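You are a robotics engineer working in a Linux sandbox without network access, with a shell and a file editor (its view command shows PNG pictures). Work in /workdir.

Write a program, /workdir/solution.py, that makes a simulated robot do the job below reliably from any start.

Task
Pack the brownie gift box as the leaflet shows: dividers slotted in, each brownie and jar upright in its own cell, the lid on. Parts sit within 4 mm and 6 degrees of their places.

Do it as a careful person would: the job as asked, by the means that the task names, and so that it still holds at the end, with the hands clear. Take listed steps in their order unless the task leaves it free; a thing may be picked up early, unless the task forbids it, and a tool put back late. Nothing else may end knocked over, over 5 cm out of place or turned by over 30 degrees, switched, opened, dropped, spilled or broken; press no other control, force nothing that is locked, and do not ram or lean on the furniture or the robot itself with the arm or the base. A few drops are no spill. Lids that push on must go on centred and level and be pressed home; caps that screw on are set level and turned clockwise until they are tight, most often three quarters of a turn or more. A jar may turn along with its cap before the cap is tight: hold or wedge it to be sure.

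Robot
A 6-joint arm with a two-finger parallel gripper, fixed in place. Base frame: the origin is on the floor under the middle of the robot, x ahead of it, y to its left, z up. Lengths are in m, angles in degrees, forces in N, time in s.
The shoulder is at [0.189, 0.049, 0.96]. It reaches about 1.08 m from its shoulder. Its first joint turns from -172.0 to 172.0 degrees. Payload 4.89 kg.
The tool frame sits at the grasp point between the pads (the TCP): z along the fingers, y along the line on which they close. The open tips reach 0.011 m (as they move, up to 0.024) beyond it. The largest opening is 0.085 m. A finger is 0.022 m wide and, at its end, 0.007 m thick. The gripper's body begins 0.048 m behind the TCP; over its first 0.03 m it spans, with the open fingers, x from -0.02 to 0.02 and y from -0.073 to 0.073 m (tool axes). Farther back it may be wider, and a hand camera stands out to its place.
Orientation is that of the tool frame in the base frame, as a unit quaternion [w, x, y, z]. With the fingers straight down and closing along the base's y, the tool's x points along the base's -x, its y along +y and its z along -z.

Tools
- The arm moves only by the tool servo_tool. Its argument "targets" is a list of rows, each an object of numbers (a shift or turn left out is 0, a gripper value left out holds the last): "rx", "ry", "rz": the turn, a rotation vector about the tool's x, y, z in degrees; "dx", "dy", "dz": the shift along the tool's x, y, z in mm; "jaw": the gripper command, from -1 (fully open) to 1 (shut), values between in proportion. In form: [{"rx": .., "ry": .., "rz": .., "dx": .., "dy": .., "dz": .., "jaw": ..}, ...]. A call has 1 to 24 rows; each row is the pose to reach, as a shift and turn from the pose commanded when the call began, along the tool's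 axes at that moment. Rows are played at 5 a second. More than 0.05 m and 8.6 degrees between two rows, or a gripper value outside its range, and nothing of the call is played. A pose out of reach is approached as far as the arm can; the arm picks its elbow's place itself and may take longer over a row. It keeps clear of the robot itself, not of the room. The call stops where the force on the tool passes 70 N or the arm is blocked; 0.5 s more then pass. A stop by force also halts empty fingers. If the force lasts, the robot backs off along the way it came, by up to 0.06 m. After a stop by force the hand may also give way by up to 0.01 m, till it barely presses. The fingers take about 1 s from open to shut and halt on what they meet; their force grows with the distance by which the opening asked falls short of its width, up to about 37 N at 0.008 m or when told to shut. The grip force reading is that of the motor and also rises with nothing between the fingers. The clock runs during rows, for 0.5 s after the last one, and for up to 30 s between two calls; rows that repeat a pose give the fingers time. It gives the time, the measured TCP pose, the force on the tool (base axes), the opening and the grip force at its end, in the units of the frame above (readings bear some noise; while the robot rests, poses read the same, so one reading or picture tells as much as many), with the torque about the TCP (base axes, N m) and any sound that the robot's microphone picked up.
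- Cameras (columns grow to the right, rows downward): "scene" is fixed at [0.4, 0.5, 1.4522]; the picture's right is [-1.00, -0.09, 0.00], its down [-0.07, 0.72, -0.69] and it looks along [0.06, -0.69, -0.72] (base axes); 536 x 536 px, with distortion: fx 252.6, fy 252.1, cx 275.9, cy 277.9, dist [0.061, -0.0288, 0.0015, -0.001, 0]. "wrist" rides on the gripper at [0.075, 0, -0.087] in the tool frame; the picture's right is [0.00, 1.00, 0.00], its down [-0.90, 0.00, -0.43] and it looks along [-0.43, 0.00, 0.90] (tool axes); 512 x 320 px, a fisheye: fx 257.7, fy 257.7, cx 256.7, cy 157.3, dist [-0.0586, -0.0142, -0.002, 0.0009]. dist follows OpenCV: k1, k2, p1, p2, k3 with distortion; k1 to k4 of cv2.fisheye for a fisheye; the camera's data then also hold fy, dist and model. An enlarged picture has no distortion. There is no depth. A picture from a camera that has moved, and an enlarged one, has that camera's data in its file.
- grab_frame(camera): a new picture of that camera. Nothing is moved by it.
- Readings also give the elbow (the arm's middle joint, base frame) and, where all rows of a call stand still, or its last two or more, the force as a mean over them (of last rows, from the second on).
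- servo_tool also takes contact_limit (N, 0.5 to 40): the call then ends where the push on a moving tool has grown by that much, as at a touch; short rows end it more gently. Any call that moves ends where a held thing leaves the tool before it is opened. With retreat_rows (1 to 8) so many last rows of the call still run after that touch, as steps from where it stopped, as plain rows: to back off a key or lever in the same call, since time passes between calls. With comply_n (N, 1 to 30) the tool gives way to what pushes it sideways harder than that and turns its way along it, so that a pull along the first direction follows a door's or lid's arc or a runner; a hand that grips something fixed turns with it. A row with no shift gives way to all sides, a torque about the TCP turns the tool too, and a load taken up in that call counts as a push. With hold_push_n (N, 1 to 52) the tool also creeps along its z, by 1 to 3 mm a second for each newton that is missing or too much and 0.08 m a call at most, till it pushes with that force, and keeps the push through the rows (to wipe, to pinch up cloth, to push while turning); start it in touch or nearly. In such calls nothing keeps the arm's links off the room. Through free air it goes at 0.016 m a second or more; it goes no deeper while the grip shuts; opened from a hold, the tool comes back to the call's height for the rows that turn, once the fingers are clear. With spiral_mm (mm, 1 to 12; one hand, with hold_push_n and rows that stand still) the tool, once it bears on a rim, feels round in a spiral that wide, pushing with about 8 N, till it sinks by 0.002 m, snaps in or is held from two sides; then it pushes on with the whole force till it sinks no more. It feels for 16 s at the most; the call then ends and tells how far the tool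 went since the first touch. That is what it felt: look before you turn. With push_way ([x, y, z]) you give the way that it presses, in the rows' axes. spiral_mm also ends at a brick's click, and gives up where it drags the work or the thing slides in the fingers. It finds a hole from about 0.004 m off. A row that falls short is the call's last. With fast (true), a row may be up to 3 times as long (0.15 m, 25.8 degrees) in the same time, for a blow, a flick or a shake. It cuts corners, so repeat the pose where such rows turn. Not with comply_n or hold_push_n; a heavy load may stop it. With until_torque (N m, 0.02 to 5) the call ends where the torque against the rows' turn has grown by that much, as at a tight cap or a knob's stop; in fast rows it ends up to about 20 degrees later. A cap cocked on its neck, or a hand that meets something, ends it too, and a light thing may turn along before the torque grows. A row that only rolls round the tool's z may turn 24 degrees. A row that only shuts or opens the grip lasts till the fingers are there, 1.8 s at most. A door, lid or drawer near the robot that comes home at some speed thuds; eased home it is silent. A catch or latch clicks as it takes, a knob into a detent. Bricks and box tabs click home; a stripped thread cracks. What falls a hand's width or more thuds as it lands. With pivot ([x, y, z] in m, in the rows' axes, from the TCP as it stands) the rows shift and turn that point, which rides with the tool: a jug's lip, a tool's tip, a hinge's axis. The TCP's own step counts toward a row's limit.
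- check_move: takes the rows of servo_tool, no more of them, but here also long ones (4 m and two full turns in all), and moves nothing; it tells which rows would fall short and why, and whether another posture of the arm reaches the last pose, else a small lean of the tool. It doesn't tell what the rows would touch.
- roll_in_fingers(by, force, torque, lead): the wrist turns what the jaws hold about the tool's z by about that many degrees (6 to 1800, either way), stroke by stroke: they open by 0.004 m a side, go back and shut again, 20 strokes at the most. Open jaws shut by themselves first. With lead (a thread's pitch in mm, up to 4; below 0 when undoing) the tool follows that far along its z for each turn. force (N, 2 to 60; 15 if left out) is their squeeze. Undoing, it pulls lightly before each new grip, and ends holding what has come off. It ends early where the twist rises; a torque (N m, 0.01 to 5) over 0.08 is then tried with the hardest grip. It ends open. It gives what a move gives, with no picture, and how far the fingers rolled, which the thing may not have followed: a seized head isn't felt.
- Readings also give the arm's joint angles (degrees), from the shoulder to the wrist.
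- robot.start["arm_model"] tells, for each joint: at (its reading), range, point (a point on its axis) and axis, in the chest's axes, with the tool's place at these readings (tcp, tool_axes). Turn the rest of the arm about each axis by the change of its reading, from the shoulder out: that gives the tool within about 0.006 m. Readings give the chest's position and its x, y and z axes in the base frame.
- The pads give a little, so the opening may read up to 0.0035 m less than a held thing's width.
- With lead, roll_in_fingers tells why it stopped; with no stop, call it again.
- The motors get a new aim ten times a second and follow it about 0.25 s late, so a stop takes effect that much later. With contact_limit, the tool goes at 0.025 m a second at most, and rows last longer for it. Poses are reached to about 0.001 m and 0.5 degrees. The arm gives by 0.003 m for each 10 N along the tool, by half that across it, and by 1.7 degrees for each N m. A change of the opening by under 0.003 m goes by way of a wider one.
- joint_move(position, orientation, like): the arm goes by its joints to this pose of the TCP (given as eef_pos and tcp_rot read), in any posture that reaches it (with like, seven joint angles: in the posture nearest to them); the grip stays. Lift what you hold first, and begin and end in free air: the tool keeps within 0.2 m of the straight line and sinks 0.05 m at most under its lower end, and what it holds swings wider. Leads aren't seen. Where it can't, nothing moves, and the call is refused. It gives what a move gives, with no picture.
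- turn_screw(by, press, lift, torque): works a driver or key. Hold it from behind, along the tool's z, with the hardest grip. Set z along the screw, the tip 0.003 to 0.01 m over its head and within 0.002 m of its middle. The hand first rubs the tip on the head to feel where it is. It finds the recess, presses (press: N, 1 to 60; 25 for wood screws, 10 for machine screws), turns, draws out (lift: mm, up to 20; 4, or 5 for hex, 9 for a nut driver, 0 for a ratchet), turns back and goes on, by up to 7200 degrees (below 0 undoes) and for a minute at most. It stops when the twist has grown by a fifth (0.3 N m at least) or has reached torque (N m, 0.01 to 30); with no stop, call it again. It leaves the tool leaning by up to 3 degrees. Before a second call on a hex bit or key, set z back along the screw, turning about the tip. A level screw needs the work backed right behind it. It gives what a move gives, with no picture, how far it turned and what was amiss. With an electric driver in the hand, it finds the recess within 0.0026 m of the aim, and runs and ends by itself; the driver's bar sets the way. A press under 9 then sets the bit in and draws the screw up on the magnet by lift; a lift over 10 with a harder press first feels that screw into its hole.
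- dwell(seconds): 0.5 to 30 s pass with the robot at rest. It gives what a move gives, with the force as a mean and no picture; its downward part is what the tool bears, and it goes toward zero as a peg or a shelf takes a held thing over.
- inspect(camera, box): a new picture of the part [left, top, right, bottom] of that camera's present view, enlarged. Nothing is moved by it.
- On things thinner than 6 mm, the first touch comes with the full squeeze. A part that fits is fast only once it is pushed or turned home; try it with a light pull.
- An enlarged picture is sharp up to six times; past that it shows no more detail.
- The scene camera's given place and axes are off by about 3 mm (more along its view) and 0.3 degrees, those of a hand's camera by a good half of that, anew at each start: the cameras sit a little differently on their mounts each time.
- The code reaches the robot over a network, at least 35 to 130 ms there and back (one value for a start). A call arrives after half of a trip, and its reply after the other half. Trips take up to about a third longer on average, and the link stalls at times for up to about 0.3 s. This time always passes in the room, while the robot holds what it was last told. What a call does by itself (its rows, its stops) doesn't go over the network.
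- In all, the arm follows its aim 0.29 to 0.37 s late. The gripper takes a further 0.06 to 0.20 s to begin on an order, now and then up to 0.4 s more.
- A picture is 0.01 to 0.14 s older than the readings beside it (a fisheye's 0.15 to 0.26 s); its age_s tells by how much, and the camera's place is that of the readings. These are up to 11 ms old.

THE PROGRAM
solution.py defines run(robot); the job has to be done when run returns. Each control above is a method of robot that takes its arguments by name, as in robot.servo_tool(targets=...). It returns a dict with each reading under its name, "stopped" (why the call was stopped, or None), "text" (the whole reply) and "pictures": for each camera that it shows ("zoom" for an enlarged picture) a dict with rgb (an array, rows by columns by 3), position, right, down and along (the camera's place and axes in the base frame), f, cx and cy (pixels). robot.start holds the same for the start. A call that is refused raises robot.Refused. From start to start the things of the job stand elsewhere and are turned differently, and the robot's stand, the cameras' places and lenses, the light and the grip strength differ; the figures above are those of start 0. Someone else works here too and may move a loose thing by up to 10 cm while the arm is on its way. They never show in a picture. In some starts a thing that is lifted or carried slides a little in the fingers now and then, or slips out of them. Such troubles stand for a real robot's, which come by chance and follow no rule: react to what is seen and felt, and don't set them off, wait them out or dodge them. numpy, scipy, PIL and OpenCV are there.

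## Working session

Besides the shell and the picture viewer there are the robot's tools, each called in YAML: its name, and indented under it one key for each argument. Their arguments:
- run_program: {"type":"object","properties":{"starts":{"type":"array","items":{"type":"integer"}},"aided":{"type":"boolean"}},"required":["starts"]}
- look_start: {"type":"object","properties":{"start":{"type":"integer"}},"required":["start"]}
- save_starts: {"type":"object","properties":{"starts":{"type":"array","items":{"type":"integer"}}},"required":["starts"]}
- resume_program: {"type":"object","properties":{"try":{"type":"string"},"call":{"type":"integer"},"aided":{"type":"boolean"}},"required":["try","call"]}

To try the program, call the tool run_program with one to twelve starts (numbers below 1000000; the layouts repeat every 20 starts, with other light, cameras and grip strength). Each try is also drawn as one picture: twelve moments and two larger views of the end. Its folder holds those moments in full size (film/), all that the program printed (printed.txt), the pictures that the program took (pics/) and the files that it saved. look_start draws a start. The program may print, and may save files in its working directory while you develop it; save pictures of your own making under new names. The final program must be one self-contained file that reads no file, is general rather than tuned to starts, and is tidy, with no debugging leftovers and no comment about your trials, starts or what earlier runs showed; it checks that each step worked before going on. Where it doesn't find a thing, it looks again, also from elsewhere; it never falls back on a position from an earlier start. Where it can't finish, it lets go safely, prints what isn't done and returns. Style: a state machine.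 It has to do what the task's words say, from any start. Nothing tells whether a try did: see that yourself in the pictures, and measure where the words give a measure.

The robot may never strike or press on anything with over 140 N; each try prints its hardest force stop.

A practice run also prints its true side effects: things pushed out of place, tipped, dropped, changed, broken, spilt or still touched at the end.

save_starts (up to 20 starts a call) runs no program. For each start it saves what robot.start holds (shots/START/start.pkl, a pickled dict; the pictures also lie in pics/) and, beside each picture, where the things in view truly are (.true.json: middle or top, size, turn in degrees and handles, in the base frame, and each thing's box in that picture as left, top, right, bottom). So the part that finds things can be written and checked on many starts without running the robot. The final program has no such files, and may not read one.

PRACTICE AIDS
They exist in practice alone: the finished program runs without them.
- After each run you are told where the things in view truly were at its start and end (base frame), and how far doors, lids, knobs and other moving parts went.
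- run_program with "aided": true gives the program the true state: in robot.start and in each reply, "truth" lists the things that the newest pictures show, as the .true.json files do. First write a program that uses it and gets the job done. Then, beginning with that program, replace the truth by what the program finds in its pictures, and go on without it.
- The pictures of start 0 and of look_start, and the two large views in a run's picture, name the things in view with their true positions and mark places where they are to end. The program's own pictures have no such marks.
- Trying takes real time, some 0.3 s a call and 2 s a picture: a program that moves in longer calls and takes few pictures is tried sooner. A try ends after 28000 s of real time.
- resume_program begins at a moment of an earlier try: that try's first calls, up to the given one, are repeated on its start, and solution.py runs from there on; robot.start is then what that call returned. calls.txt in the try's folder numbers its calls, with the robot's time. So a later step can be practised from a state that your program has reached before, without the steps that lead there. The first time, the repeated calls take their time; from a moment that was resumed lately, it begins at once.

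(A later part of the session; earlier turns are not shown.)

```bash
cd /workdir && ls && wc -l src/*.py && cat build.sh && cat src/10_geom.py src/05_dbg.py src/20_arm.py
```

```text
build.sh
dev.py
lib0.py
main_div.py
main_survey.py
main_sw.py
mont.py
pics
runs
shots
solution.py
src
start0
t1.py
t_box.py
t_col.py
t_core.py
t_f.py
t_g.py
t_m.py
t_s.py
t_z.py
truth.py
v
   23 src/05_dbg.py
  107 src/10_geom.py
   99 src/20_arm.py
  155 src/30_view.py
  134 src/40_fit.py
  103 src/50_motion.py
   74 src/55_room.py
   85 src/60_parts.py
  167 src/65_find.py
  111 src/70_bench.py
   39 src/75_grasp.py
 1097 total
#!/bin/bash
# build.sh [main]: development build
cd /workdir; cat src/10_geom.py src/05_dbg.py $(ls src/[2-9]*.py) $1 > solution.py; cp solution.py t_core.py
import functools
import itertools

import cv2
import numpy as np
from scipy.ndimage import map_coordinates
from scipy.spatial.transform import Rotation

MM = 0.001
UP = np.array([0.0, 0, 1])
SIDES = [(side * np.eye(3)[axis], np.eye(3)[1 - axis]) for axis in (0, 1) for side in (1, -1)]


# ---------------------------------------------------------------- geometry
# A pose is a 4 x 4 matrix. Lengths are in metres and angles in degrees.

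def pose(rot=np.eye(3), at=(0, 0, 0)):
    out = np.eye(4)
    out[:3, :3], out[:3, 3] = rot, at
    return out


def shift(x=0.0, y=0.0, z=0.0):
    return pose(at=(x, y, z))


def turn(x=0.0, y=0.0, z=0.0):
    return pose(Rotation.from_rotvec([x, y, z], degrees=True).as_matrix())


def inv(frame):
    return pose(frame[:3, :3].T, -frame[:3, :3].T @ frame[:3, 3])


def apply(frame, points):
    return np.asarray(points, float) @ frame[:3, :3].T + frame[:3, 3]


def rotvec(frame):
    return Rotation.from_matrix(frame[:3, :3]).as_rotvec(degrees=True)


def unit(vectors):
    return vectors / (np.linalg.norm(vectors, axis=-1, keepdims=True) + 1e-12)


def wrap(angle, period=360.0):
    return (angle + period / 2) % period - period / 2


def heading(frame):
    return np.degrees(np.arctan2(frame[1, 0], frame[0, 0]))


def lean(frame):
    """Angle between a frame's z axis and the vertical."""
    return np.degrees(np.arccos(np.clip(frame[2, 2], -1, 1)))


def apart(a, b):
    return np.linalg.norm(a[:3, 3] - b[:3, 3])


def corners(half):
    return np.array(list(itertools.product((-1, 1), repeat=3))) * half


def swing_twist(frame):
    """Splits a frame's rotation into a lean (rotation vector) after a turn about z."""
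    axis = np.cross([0, 0, 1], frame[:3, 2])
    swing = unit(axis) * lean(frame)
    return swing, heading(turn(*-swing) @ frame)


class Block:
    """An oriented box, used for obstacles and for things that hide others."""

    def __init__(self, frame, half):
        self.frame, self.half = frame, np.asarray(half, float)

    @classmethod
    def between(cls, low, high, frame=np.eye(4)):
        low, high = np.asarray(low, float), np.asarray(high, float)
        return cls(frame @ shift(*(low + high) / 2), np.abs(high - low) / 2)

    def moved(self, frame):
        return Block(frame @ self.frame, self.half)

    def distance(self, points):
        over = np.abs(apply(inv(self.frame), points)) - self.half
        return np.linalg.norm(np.maximum(over, 0), axis=-1) + np.minimum(over.max(-1), 0)

    def hides(self, eye, points, margin=0.0):
        back = inv(self.frame)
        origin = apply(back, eye)
        way = apply(back, points) - origin
        way = np.where(np.abs(way) < 1e-9, 1e-9, way)
        a, b = (-self.half - margin - origin) / way, (self.half + margin - origin) / way
        near, far = np.minimum(a, b).max(-1), np.maximum(a, b).min(-1)
        return (near < far) & (near < 1) & (far > 0)

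    def skin(self, step):
        """Points spread over the surface."""
        axes = [np.linspace(-h, h, max(2, int(np.ceil(2 * h / step)) + 1)) for h in self.half]
        grid = np.stack(np.meshgrid(*axes), -1).reshape(-1, 3)
        return apply(self.frame, grid[(np.abs(grid) > self.half - 1e-9).any(1)])

class DBG:
    import pickle as _p
    n=0; ncall=0; tag=''; quiet=False
    @staticmethod
    def call(arm,batch,options):
        r=arm.reply; e=inv(batch[-1])@arm.tool
        sol=arm.kinematics.solve(arm.tool)
        dj=np.abs(sol[0]-r['joint angles']).max() if sol else -1
        DBG.log(f"    t{r['time']} n{len(batch)} {np.round(arm.tool[:3,3]*1000,1)} err{np.round((arm.tool[:3,3]-batch[-1][:3,3])*1000,1)} F{r.get('mean force',r['contact_force'])} T{r['ft_torque']} w{r['grip_width']*1000:.1f} g{r['finger_force']}",options or '',f'DJ{dj:.1f} {r["joint angles"]} {np.round(sol[0],1) if sol else 0}' if dj>2 or dj<0 else '',r['stopped'] or '',{k:v for k,v in r.items() if k not in DBG.known} or '')
    known=('mean force','stopped','text','time','eef_pos','tcp_rot','contact_force','ft_torque','grip_width','finger_force','joint angles','elbow',"joints allow a turn about the tool's z of",'chest position','chest axes','truth','pictures')
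    @staticmethod
    def view(arm,view,picture):
        DBG.n+=1
        d={k:v for k,v in picture.items() if k!='rgb'}
        with open('views.pkl','ab') as f: DBG._p.dump(dict(n=DBG.n,pic=d,correction=arm.correction,opening=arm.opening,tag=DBG.tag,time=arm.reply['time'],key=int(view.rgb.astype(int).sum()),truth=arm.reply.get('truth')),f)
        view.n=DBG.n
        DBG.log(f"    view {DBG.n} {DBG.tag}")
    @staticmethod
    def save(name,obj):
        with open(name+'.pkl','wb') as f: DBG._p.dump(obj,f)
    @staticmethod
    def log(*a):
        with open('log.txt','a') as f: print(*a,file=f)

# ---------------------------------------------------------------- hand and arm

FULL_OPENING = 85 * MM
FINGERS_DOWN = turn(y=180)
CAMERA_MOUNT = pose(Rotation.from_euler("ZXZ", [-90, 25.5, 180], degrees=True).as_matrix(),
                    (0.075, 0, -0.087))


def tip_reach(opening):
    """How far the finger tips stand beyond the TCP; they swing on a parallel linkage."""
    link = 57.5 * MM
    return np.sqrt(link ** 2 - (opening / 2 - 5.7 * MM) ** 2) - 33 * MM


def hand_blocks(opening):
    """The gripper at this opening as boxes in the tool frame; the two pads come first."""
    w, tip = opening / 2 / MM, tip_reach(opening) / MM
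    finger = [((-11, w, tip - 38), (11, w + 7.5, tip)),
              ((-8, w + 7, tip - 38), (8, w + 14, tip - 17)),
              ((-14, w + 1, tip - 58), (14, w + 22, tip - 34)),
              ((-14, w + 12, -62), (14, w + 33, tip - 43)),
              ((-20, 6, -92), (20, w + 16, tip - 40)),
              ((-14, 24, -96), (14, 69, -58))]
    parts = [(np.multiply(low, (1, side, 1)), np.multiply(high, (1, side, 1)))
             for low, high in finger for side in (1, -1)]
    parts.append(((-32, -43, -142), (32, 43, -64)))
    return [Block.between(np.multiply(low, MM), np.multiply(high, MM)) for low, high in parts]


@functools.cache
def hand_skin(opening):
    """Points on everything that rides on the flange, in the tool frame."""
    extras = [Block.between((-0.017, -0.017, -0.036), (0.017, 0.017, 0), CAMERA_MOUNT),
              Block.between((0.03, -0.008, -0.135), (0.085, 0.008, -0.105)),
              Block.between((-0.062, -0.024, -0.155), (-0.03, 0.024, -0.078))]
    blocks = hand_blocks(opening)
    return np.vstack([b.skin(0.008) for b in blocks[:2]] + [b.skin(0.018) for b in blocks[2:] + extras])


class Kinematics:
    """Closed-form model of the arm in its elbow-up, wrist-down posture."""

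    def __init__(self, start):
        model = start["arm_model"]
        point, axis = np.array(model["point"]), np.array(model["axis"])
        self.foot = np.array(start["chest position"]) + point[0]
        across = axis[1]

        def span(a, b):
            return np.linalg.norm(np.cross(point[b] - point[a], across))

        self.upper, self.fore = span(1, 3), span(3, 4)
        self.sideways = (point[5] - point[0]) @ across
        self.outward = abs((point[6] - point[5]) @ axis[5])
        self.to_tcp = (np.array(model["tcp"]) - point[5]) @ axis[6]
        self.range = np.array(model["range"])

    def solve(self, tool):
        """Returns the joint angles and the arm as spheres, or None out of reach."""
        along = tool[:3, 2]
        wrist = tool[:3, 3] - along * self.to_tcp - self.foot
        radius = np.hypot(*wrist[:2])
        if radius < self.sideways + 0.03:
            return None
        pan = np.arctan2(wrist[1], wrist[0]) - np.arcsin(self.sideways / radius)
        out = np.array([np.cos(pan), np.sin(pan), 0])
        across = np.cross(UP, out)
        neck = unit(np.cross(along, across))
        knuckle = wrist - neck * self.outward
        r, h = knuckle @ out, knuckle[2]
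        reach = np.hypot(r, h)
        bend = (reach ** 2 - self.upper ** 2 - self.fore ** 2) / (2 * self.upper * self.fore)
        if abs(bend) > 1:
            return None
        bend = np.arccos(bend)
        lift = np.arctan2(r, h) - np.arctan2(self.fore * np.sin(bend),
                                             self.upper + self.fore * np.cos(bend))
        elbow = self.upper * (out * np.sin(lift) + UP * np.cos(lift))
        pitch = lift + bend - np.arctan2(-neck[2], neck @ out)
        swing = np.arccos(along @ across)
        roll = np.arctan2(-tool[:3, 1] @ -neck, -tool[:3, 0] @ neck)
        angles = np.degrees([pan, lift, 0, bend, pitch, swing, roll])
        inner = knuckle - across * self.sideways
        links = [(across * 0.138, elbow + across * 0.138, 0.062),
                 (elbow + across * 0.15, elbow, 0.068),
                 (elbow, inner, 0.048),
                 (inner - across * 0.016, knuckle, 0.05),
                 (knuckle - neck * 0.018, wrist, 0.05),
                 (wrist - along * 0.018, wrist + along * 0.09, 0.048)]
        steps = np.linspace(0, 1, 7)[:, None]
        centres = np.vstack([a + steps * (b - a) for a, b, _ in links]) + self.foot
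        return angles, centres, np.repeat([radius for _, _, radius in links], len(steps))

    def slack(self, angles):
        """Degrees left to the nearest joint limit."""
        room = np.minimum(angles - self.range[:, 0], self.range[:, 1] - angles)
        return room[self.range[:, 1] > self.range[:, 0]].min()
```

```bash
cd /workdir && cat src/30_view.py src/40_fit.py src/50_motion.py src/55_room.py
```

```text
# ---------------------------------------------------------------- pictures

def logs(colours):
    return np.log(np.maximum(colours, 0) + 8)


class View:
    """One picture with its camera model."""

    def __init__(self, picture, correction=np.eye(4), opening=None):
        self.rgb = np.asarray(picture["rgb"])
        self.colour = self.rgb.astype(np.float32)
        axes = np.array([picture["right"], picture["down"], picture["along"]], float).T
        self.given = pose(Rotation.from_matrix(axes).as_matrix(), picture["position"])
        self.camera = self.given @ correction
        self.tool = self.given @ inv(CAMERA_MOUNT)
        self.focal = np.array([picture["f"], picture.get("fy", picture["f"])], float)
        self.centre = np.array([picture["cx"], picture["cy"]], float)
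        self.lens, self.dist = picture.get("model"), picture.get("dist")
        self.size = np.array(self.rgb.shape[1::-1])
        self.hand = [] if opening is None else [b.moved(self.tool) for b in hand_blocks(opening)]

    @property
    def eye(self):
        return self.camera[:3, 3]

    def project(self, points):
        return self.project_local(apply(inv(self.camera), points))

    def project_local(self, local):
        flat = local[..., :2] / np.maximum(local[..., 2:], 1e-4)
        r2 = (flat ** 2).sum(-1, keepdims=True)
        if self.lens == "fisheye":
            r = np.sqrt(r2) + 1e-9
            angle = np.arctan(r)
            bent = angle * np.polyval([*self.dist[::-1], 1], angle ** 2)
            flat = np.where(angle < 1.08, flat / r * bent, 9.0)
        elif self.lens:
            k1, k2, p1, p2, k3 = self.dist
            x, y = flat[..., :1], flat[..., 1:]
            skew = np.concatenate([2 * p1 * x * y + p2 * (r2 + 2 * x * x),
                                   2 * p2 * x * y + p1 * (r2 + 2 * y * y)], -1)
            flat = np.where(r2 < 2.5, flat * np.polyval([k3, k2, k1, 1], r2) + skew, 9.0)
        return flat * self.focal + self.centre

    def inside(self, pixels, border=2):
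        return ((pixels > border) & (pixels < self.size - 1 - border)).all(-1)

    def sees(self, points, blocks=(), margin=1 * MM):
        seen = self.inside(self.project(points))
        for block in self.hand:
            seen &= ~block.hides(self.eye, points, margin)
        for block in blocks:
            seen &= ~block.hides(self.eye, points)
        return seen

    def sample(self, pixels):
        """Colours at these pixels."""
        grid = np.clip(pixels, -9, 9999).astype(np.float32).reshape(-1, pixels.shape[-2], 2)
        found = cv2.remap(self.colour, grid, None, cv2.INTER_CUBIC, borderMode=cv2.BORDER_REPLICATE)
        return found.reshape(*pixels.shape[:-1], 3)

    def free_mask(self):
        """The pixels that the hand does not cover."""
        mask = np.ones(self.rgb.shape[:2], np.uint8)
        for block in self.hand:
            local = apply(inv(self.camera), Block(block.frame, block.half + MM).skin(0.01))
            local = local[local[:, 2] > 0.5 * np.linalg.norm(local, axis=1)]
            if len(local) > 2:
                hull = cv2.convexHull(self.project_local(local).astype(np.int32))
                cv2.fillConvexPoly(mask, hull, 0)
        return mask

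    def flatten(self, chart):
        """Log colours on a chart's plane, and where they are valid."""
        pixels = self.project(chart.points)
        grid = np.clip(pixels, -9, 9999).astype(np.float32)
        valid = cv2.remap(self.free_mask(), grid, None, cv2.INTER_NEAREST) > 0
        return logs(self.sample(pixels)), valid & self.inside(pixels)


class Chart:
    """A grid on the z = 0 plane of a frame; rows run along x and columns along y."""

    def __init__(self, frame, x_span, y_span, step):
        self.frame, self.step, self.origin = frame, step, np.array([x_span[0], y_span[0]])
        x, y = np.meshgrid(np.arange(*x_span, step), np.arange(*y_span, step), indexing="ij")
        self.local = np.stack([x, y, 0 * x], -1)
        self.points = apply(frame, self.local)

    def seen_in(self, view):
        """The part of this chart that a view shows, or None."""
        sparse = self.local[::8, ::8]
        shown = sparse[view.inside(view.project(apply(self.frame, sparse)))]
        if len(shown) < 9:
            return None
        low = np.maximum(shown.min(0) - 8 * self.step, self.local[0, 0])
        high = np.minimum(shown.max(0) + 8 * self.step, self.local[-1, -1])
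        return Chart(self.frame, (low[0], high[0]), (low[1], high[1]), self.step)

    def place(self, row, column, yaw=0.0):
        return self.frame @ shift(*(self.origin + self.step * np.array([row, column]))) @ turn(z=yaw)


def line_kernel(lines, yaw, step):
    """A filter that averages along weighted segments (a, b, weight), turned by yaw."""
    radius = int(max(np.hypot(*end) for a, b, _ in lines for end in (a, b)) / step) + 2
    kernel = np.zeros((2 * radius + 1, 2 * radius + 1), np.float32)
    for a, b, weight in lines:
        spots = np.linspace(a, b, 200) @ turn(z=yaw)[:2, :2].T / step + radius
        base = np.floor(spots).astype(int)
        for offset in itertools.product((0, 1), repeat=2):
            share = np.prod(1 - np.abs(spots - base - offset), axis=1)
            np.add.at(kernel, tuple((base + offset).T), share * weight / len(spots))
    return kernel


def ridge_map(image, valid, yaw, width, cap):
    """How much brighter each pixel is than both its neighbours, `width` pixels off along yaw."""
    dx, dy = width * np.cos(np.radians(yaw)), width * np.sin(np.radians(yaw))
    total = np.zeros_like(image)
    masked = np.where(valid, image, np.nan).astype(np.float32)
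    for sign in (1, -1):
        move = np.float32([[1, 0, sign * dy], [0, 1, sign * dx]])
        other = cv2.warpAffine(masked, move, image.shape[::-1], borderValue=np.nan)
        total += np.nan_to_num(np.clip((masked - other) / cap, -1, 1))
    return total / 2


def rectangle_scores(image, valid, chart, half, width, cap, yaws):
    """Match of a bright rectangular band (centre line at `half`) for each yaw and place."""
    a, b = half
    scores = []
    for yaw in yaws:
        total = 0
        for normal, lines in ((0, [((s * a, -b), (s * a, b), 0.25) for s in (1, -1)]),
                              (90, [((-a, s * b), (a, s * b), 0.25) for s in (1, -1)])):
            ridge = ridge_map(image, valid, yaw + normal, width / chart.step, cap)
            total = total + cv2.filter2D(ridge, -1, line_kernel(lines, yaw, chart.step),
                                         borderType=cv2.BORDER_CONSTANT)
        scores.append(total)
    return np.array(scores)


def peaks(scores, chart, yaws, spacing, count):
    """The best places in a stack of score maps, as (score, pose)."""
    best, found = scores.max(0), []
    for _ in range(count):
        row, column = np.unravel_index(best.argmax(), best.shape)
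        found.append((float(best[row, column]),
                      chart.place(row, column, yaws[scores[:, row, column].argmax()])))
        cv2.circle(best, (int(column), int(row)), int(spacing / chart.step), -9.0, -1)
    return found


# ---------------------------------------------------------------- fitting edges

class Outline:
    """Sample points on the edges of a model, in the model's frame."""

    def __init__(self):
        self.points, self.along, self.out, self.faces = (np.zeros((0, 3)) for _ in range(4))
        self.sign, self.tag = np.zeros(0), np.zeros(0, "U12")

    def line(self, a, b, count, out, sign=0, tag="", face=(0, 0, 0)):
        """Adds an edge. With sign 1 the picture darkens toward `out`, with -1 it brightens;
        the edge counts only while a face with the normal `face` is turned to the camera."""
        a, b = np.asarray(a, float), np.asarray(b, float)
        spots = a + (np.arange(count)[:, None] + 0.5) / count * (b - a)
        self.points = np.vstack([self.points, spots])
        self.along = np.vstack([self.along, np.tile(unit(b - a), (count, 1))])
        self.out = np.vstack([self.out, np.tile(out, (count, 1))])
        self.faces = np.vstack([self.faces, np.tile(face, (count, 1))])
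        self.sign = np.append(self.sign, [sign] * count)
        self.tag = np.append(self.tag, [tag] * count)
        return self

    def rectangle(self, half, z, count, sign=0, tag="", sides=False):
        """Adds a level rectangle; with `sides`, as the lower border of a solid's side faces."""
        for out, along in SIDES:
            middle, end = out * (*half, 0) + (0, 0, z), along * (np.array([*half, 0]) - 1.5 * MM)
            self.line(middle - end, middle + end, count, out - UP * sides, sign, tag, out * sides)
        return self

    def circle(self, radius, z, tag="", sides=False):
        for angle in range(0, 360, 15):
            out, along = turn(z=angle)[:3, :2].T
            spot = out * radius + UP * z
            self.line(spot - along * MM, spot + along * MM, 1, out - UP * sides, 0, tag, out * sides)
        return self


class Matches:
    """Where the edges of an outline at a given pose are found in one view."""

    def __init__(self, view, outline, frame, reach, blocks):
        points = apply(frame, outline.points)
        rot = frame[:3, :3].T
        facing = (outline.faces @ rot * unit(view.eye - points)).sum(1)
        seen = view.sees(points, blocks) & ((facing > 0.12) | ~outline.faces.any(1))
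        index = np.flatnonzero(seen)
        self.view, self.outline, self.seen = view, outline, index
        points = points[index]
        pixels = view.project(points)
        tangent = unit(view.project(points + MM * outline.along[index] @ rot) - pixels)
        normal = tangent[:, ::-1] * [1, -1]
        outward = ((view.project(points + MM * outline.out[index] @ rot) - pixels) * normal).sum(1)
        normal *= np.where(outward < 0, -1, 1)[:, None]
        scale = view.focal[0] / apply(inv(view.camera), points)[:, 2]
        found = np.zeros(len(index), bool)
        offset = np.zeros(len(index))
        if len(index):
            found, offset = self.search(pixels, tangent, normal, np.maximum(reach * scale, 2.0),
                                        outline.sign[index])
        self.index, self.points = index[found], outline.points[index[found]]
        self.normal, self.scale = normal[found], scale[found]
        self.pixels = (pixels + offset[:, None] * normal)[found]

    def search(self, pixels, tangent, normal, reach, sign):
        steps = np.arange(-reach.max() - 1.5, reach.max() + 1.6, 0.5)
        lines = pixels[:, None] + steps[:, None] * normal[:, None]
        profile = sum(self.view.sample(lines + k * tangent[:, None]) for k in (-1.5, 0, 1.5)) / 3
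        change = profile[:, :-4] + profile[:, 1:-3] - profile[:, 3:-1] - profile[:, 4:]
        steps = steps[2:-2]
        strength = np.sqrt((change ** 2).mean(-1)) / 2
        strength *= sign[:, None] * change.mean(-1) >= 0
        crest = (strength[:, 1:-1] >= strength[:, :-2]) & (strength[:, 1:-1] > strength[:, 2:])
        nearness = np.abs(steps[1:-1]) / reach[:, None]
        merit = np.sqrt(strength[:, 1:-1]) * crest * (nearness <= 1) * (1 - 0.5 * nearness ** 2)
        rows, best = np.arange(len(pixels)), merit.argmax(1) + 1
        left, mid, right = (strength[rows, best + k] for k in (-1, 0, 1))
        fine = 0.5 * (left - right) / np.minimum(left - 2 * mid + right, -1e-6)
        return (merit.max(1) > 0) & (mid > 4), steps[best] + 0.5 * np.clip(fine, -1, 1)

    def misses(self, frame, correction=None):
        """Signed distances, in metres, from the model's edges to the found ones."""
        camera = self.view.camera if correction is None else self.view.given @ correction
        pixels = self.view.project_local(apply(inv(camera) @ frame, self.points))
        return ((self.pixels - pixels) * self.normal).sum(1) / self.scale


def nudge(change):
    return shift(*change[:3] * MM) @ turn(*change[3:6])


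class Fit:
    """The pose at which an outline best matches some views.

    `spread` is how far the pose may be from `start`: x, y, z in mm and turns in degrees.
    `reaches` are the search widths of the successive rounds, in mm. With `calibrate`, the
    hand camera's place on its mount is solved for as well.
    """

    def __init__(self, views, outline, start, spread, reaches, blocks=(), calibrate=False):
        spread = np.array([*spread, *([2, 2, 2, 0.3, 0.3, 0.3] if calibrate else [])], float)
        state = np.zeros(len(spread))

        def misses(trial):
            correction = nudge(trial[6:] * spread[6:]) if calibrate else None
            frame = start @ nudge(trial[:6] * spread[:6])
            return np.concatenate([m.misses(frame, correction) for m in self.matches]) / MM

        self.pose = start
        for reach in reaches:
            own = outline(self.pose) if callable(outline) else outline
            self.matches = [Matches(view, own, self.pose, reach * MM, blocks) for view in views]
            for _ in range(4):
                miss = misses(state)
                slope = np.array([misses(state + 1e-3 * e) - miss for e in np.eye(len(state))]).T * 1e3
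                width = 0.3 * reach
                weight = 1 / (1 + (miss / width) ** 2) ** 2 / width ** 2
                normal = slope.T * weight @ slope + np.eye(len(state))
                state -= np.linalg.solve(normal, slope.T * weight @ miss + state)
            self.pose = start @ nudge(state[:6] * spread[:6])
            if calibrate:
                self.correction = nudge(state[6:] * spread[6:])
                for view in views:
                    view.camera = view.given @ self.correction

    def support(self, tolerance, *tags):
        """The share of the visible edge points (with these tags) that lie on a found edge."""
        hits = seen = 0
        for match in self.matches:
            wanted = np.isin(match.outline.tag, tags) | (not tags)
            hits += (wanted[match.index] & (np.abs(match.misses(self.pose)) < tolerance * MM)).sum()
            seen += wanted[match.seen].sum()
        return hits / max(seen, 4)


# ---------------------------------------------------------------- motion

class Arm:
    """Moves the tool to poses in the base frame and takes the hand camera's pictures."""

    def __init__(self, robot):
        self.robot, self.reply = robot, robot.start
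        self.kinematics = Kinematics(robot.start)
        self.correction = np.eye(4)
        self.lens = View(robot.start["pictures"]["wrist"])
        self.offsets = [self.lens.tool[:3, 3] - robot.start["eef_pos"]]
        self.aim, self.landings = self.tool, 1
        self.jaw = self.opening

    @property
    def tool(self):
        """The measured pose, in the same terms as the hand camera's pose."""
        w, x, y, z = self.reply["tcp_rot"]
        return pose(Rotation.from_quat([x, y, z, w]).as_matrix(),
                    self.reply["eef_pos"] + np.mean(self.offsets, 0))

    @property
    def opening(self):
        return self.reply["grip_width"]

    @property
    def force(self):
        return np.array(self.reply["contact_force"])

    def line(self, start, goal, step=45 * MM):
        """Poses from start to goal that turn the way the wrist's roll joint allows."""
        (swing_a, yaw_a), (swing_b, yaw_b) = (swing_twist(t @ FINGERS_DOWN) for t in (start, goal))
        change = wrap(yaw_b - yaw_a)
        a, b = self.kinematics.solve(start), self.kinematics.solve(goal)
        if a is not None and b is not None:
            by_joints = (b[0][0] - b[0][6]) - (a[0][0] - a[0][6])
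            change += 360 * np.round((by_joints - change) / 360)
        angle = np.hypot(change, np.linalg.norm(swing_b - swing_a))
        rows = max(apart(start, goal) / step, angle / 7.5)
        shares = np.linspace(0, 1, max(int(np.ceil(rows)), 1) + 1)[1:]
        if rows > 1:
            shares = np.concatenate([[0.3 * shares[0]], shares[:-1], [1 - 0.3 * shares[0], 1]])
        return [shift(*start[:3, 3] + s * (goal[:3, 3] - start[:3, 3]))
                @ turn(*swing_a + s * (swing_b - swing_a)) @ turn(z=yaw_a + s * change) @ FINGERS_DOWN
                for s in shares]

    def follow(self, poses, opening=None, **options):
        """Plays the poses as rows; tells whether it got to the end without a stop."""
        if opening is not None:
            self.jaw = opening
        jaw = float(np.clip(1 - 2 * self.jaw / FULL_OPENING, -1, 1))
        for first in range(0, len(poses), 24):
            batch, back = poses[first:first + 24], inv(self.aim)
            rows = [dict(zip(("dx", "dy", "dz", "rx", "ry", "rz", "jaw"),
                             map(float, [*step[:3, 3] / MM, *rotvec(step), jaw])))
                    for step in (back @ target for target in batch)]
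            self.reply = self.robot.servo_tool(targets=rows, **options)
            DBG.call(self, batch, options)  # DBG
            if self.reply["stopped"] or any(key.startswith("out of reach") for key in self.reply):
                self.aim, self.landings = self.tool, 1
                return False
            self.note_landing(batch[-1], at_rest=len(batch) > 1 and np.allclose(batch[-1], batch[-2]))
        return True

    def note_landing(self, target, at_rest):
        """Each landing scatters a little; their mean tells where the arm really aims."""
        travel = apart(self.aim, target)
        self.aim = target.copy()
        if travel > 0.1:
            self.landings = min(self.landings, 1)
        if at_rest and travel > 0.5 * MM and np.linalg.norm(self.force) < 2.5:
            self.landings += 1
            self.aim[:3, 3] += (self.tool[:3, 3] - target[:3, 3]) / self.landings

    def move(self, *goals, step=45 * MM, rest=2, **options):
        poses = [self.aim]
        for goal in goals:
            poses += self.line(poses[-1], goal, step)
        return self.follow(poses[1:] + [poses[-1]] * rest, **options)

    def grip(self, opening):
        return self.follow([self.aim] * 3, opening=opening)

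    def look(self, points=None):
        """A hand camera picture: the whole view, or enlarged to hold these points."""
        if points is None:
            picture = self.robot.grab_frame(camera="wrist")["pictures"]["wrist"]
        else:
            local = apply(inv(self.tool @ CAMERA_MOUNT @ self.correction), points)
            flat = np.clip(local[:, :2] / np.maximum(local[:, 2:], 0.01), [-1.1, -0.7], [1.1, 0.7])
            low, high = flat.min(0) - 0.02, flat.max(0) + 0.02
            middle, half = (low + high) / 2, max((high - low).max() / 2, 0.11)
            rim = middle + half * np.array([[-1, -1], [-1, 1], [1, -1], [1, 1]])
            pixels = self.lens.project_local(np.column_stack([rim, np.ones(4)]))
            box = [pixels[:2, 0].max(), pixels[::2, 1].max(), pixels[2:, 0].min(), pixels[1::2, 1].min()]
            box = np.clip(box, 0, np.tile(self.lens.size, 2))
            picture = self.robot.inspect(camera="wrist", box=box.tolist())["pictures"]["zoom"]
        view = View(picture, self.correction, self.opening)
        DBG.view(self, view, picture)  # DBG
        self.offsets.append(view.tool[:3, 3] - self.reply["eef_pos"])
        return view

def sighting(target, distance, yaw, slant, bearing):
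    """The tool pose from which the camera sees `target` at `slant` from the vertical, along the
    heading `yaw`, and at `bearing` from the fingers' direction."""
    ray = np.array([-np.sin(np.radians(bearing)), 0, np.cos(np.radians(bearing))])
    return (shift(*target) @ turn(z=yaw) @ FINGERS_DOWN @ turn(y=bearing - slant)
            @ shift(*-(CAMERA_MOUNT[:3, 3] + distance * ray)))


class Room:
    """The things that the hand and the arm must keep clear of, as blocks by name."""

    AMPLE = 30 * MM

    def __init__(self, arm):
        self.arm, self.things = arm, {}
        self.hub = arm.tool[:3, 3]

    def blocks(self, skip=()):
        return [block for name, own in self.things.items() if name not in skip for block in own]

    def clearance(self, tool, skin, skip=()):
        """The smallest gap at this pose, up to AMPLE; -1 if the arm cannot take the pose."""
        solved = self.arm.kinematics.solve(tool)
        if solved is None or self.arm.kinematics.slack(solved[0]) < 8:
            return -1.0
        _, centres, radii = solved
        points = apply(tool, skin)
        middle = points.mean(0)
        radius = np.linalg.norm(points - middle, axis=1).max()
        gap = self.AMPLE
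        for block in self.blocks(skip):
            gap = min(gap, (block.distance(centres) - radii).min())
            if block.distance(middle) - radius < gap:
                gap = min(gap, block.distance(points).min())
        return gap

    def path_clearance(self, waypoints, skin, skip, enough):
        gap = self.AMPLE
        for a, b in zip(waypoints, waypoints[1:]):
            for tool in self.arm.line(a, b, 25 * MM):
                gap = min(gap, self.clearance(tool, skin, skip))
                if gap < enough:
                    return gap
        return gap

    def route(self, start, goal, skin, skip=()):
        """Waypoints from start to goal, the plainest that keep clear, or None."""
        def raised(tool, height):
            return shift(z=max(self.hub[2] + height - tool[2, 3], 0)) @ tool

        def at_hub(tool, height):
            yaw = swing_twist(tool @ FINGERS_DOWN)[1]
            return shift(*self.hub + (0, 0, height)) @ turn(z=yaw) @ FINGERS_DOWN

        routes = [[]]
        for height in (0, 0.1):
            up, down = raised(start, height), raised(goal, height)
            routes += [[up], [down], [up, down], [at_hub(goal, height)], [at_hub(start, height)],
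                       [at_hub(start, height), at_hub(goal, height)],
                       [up, at_hub(start, height), at_hub(goal, height), down]]
        ends = min(self.clearance(tool, skin, skip) for tool in (start, goal))
        for wanted in (20 * MM, 10 * MM, 3 * MM):
            wanted = min(wanted, max(ends - 2 * MM, -8 * MM))
            for via in routes:
                if self.path_clearance([start, *via, goal], skin, skip, wanted) >= wanted:
                    return [*via, goal]
        return None

    def viewpoint(self, target, distance, yaws, slants, bearing, skin):
        """The first pose with room to spare from which the camera sees `target`."""
        options = [sighting(target, distance, yaw, slant, bearing) for slant in slants for yaw in yaws]
        return max(options, key=lambda tool: min(self.clearance(tool, skin), 20 * MM))
```

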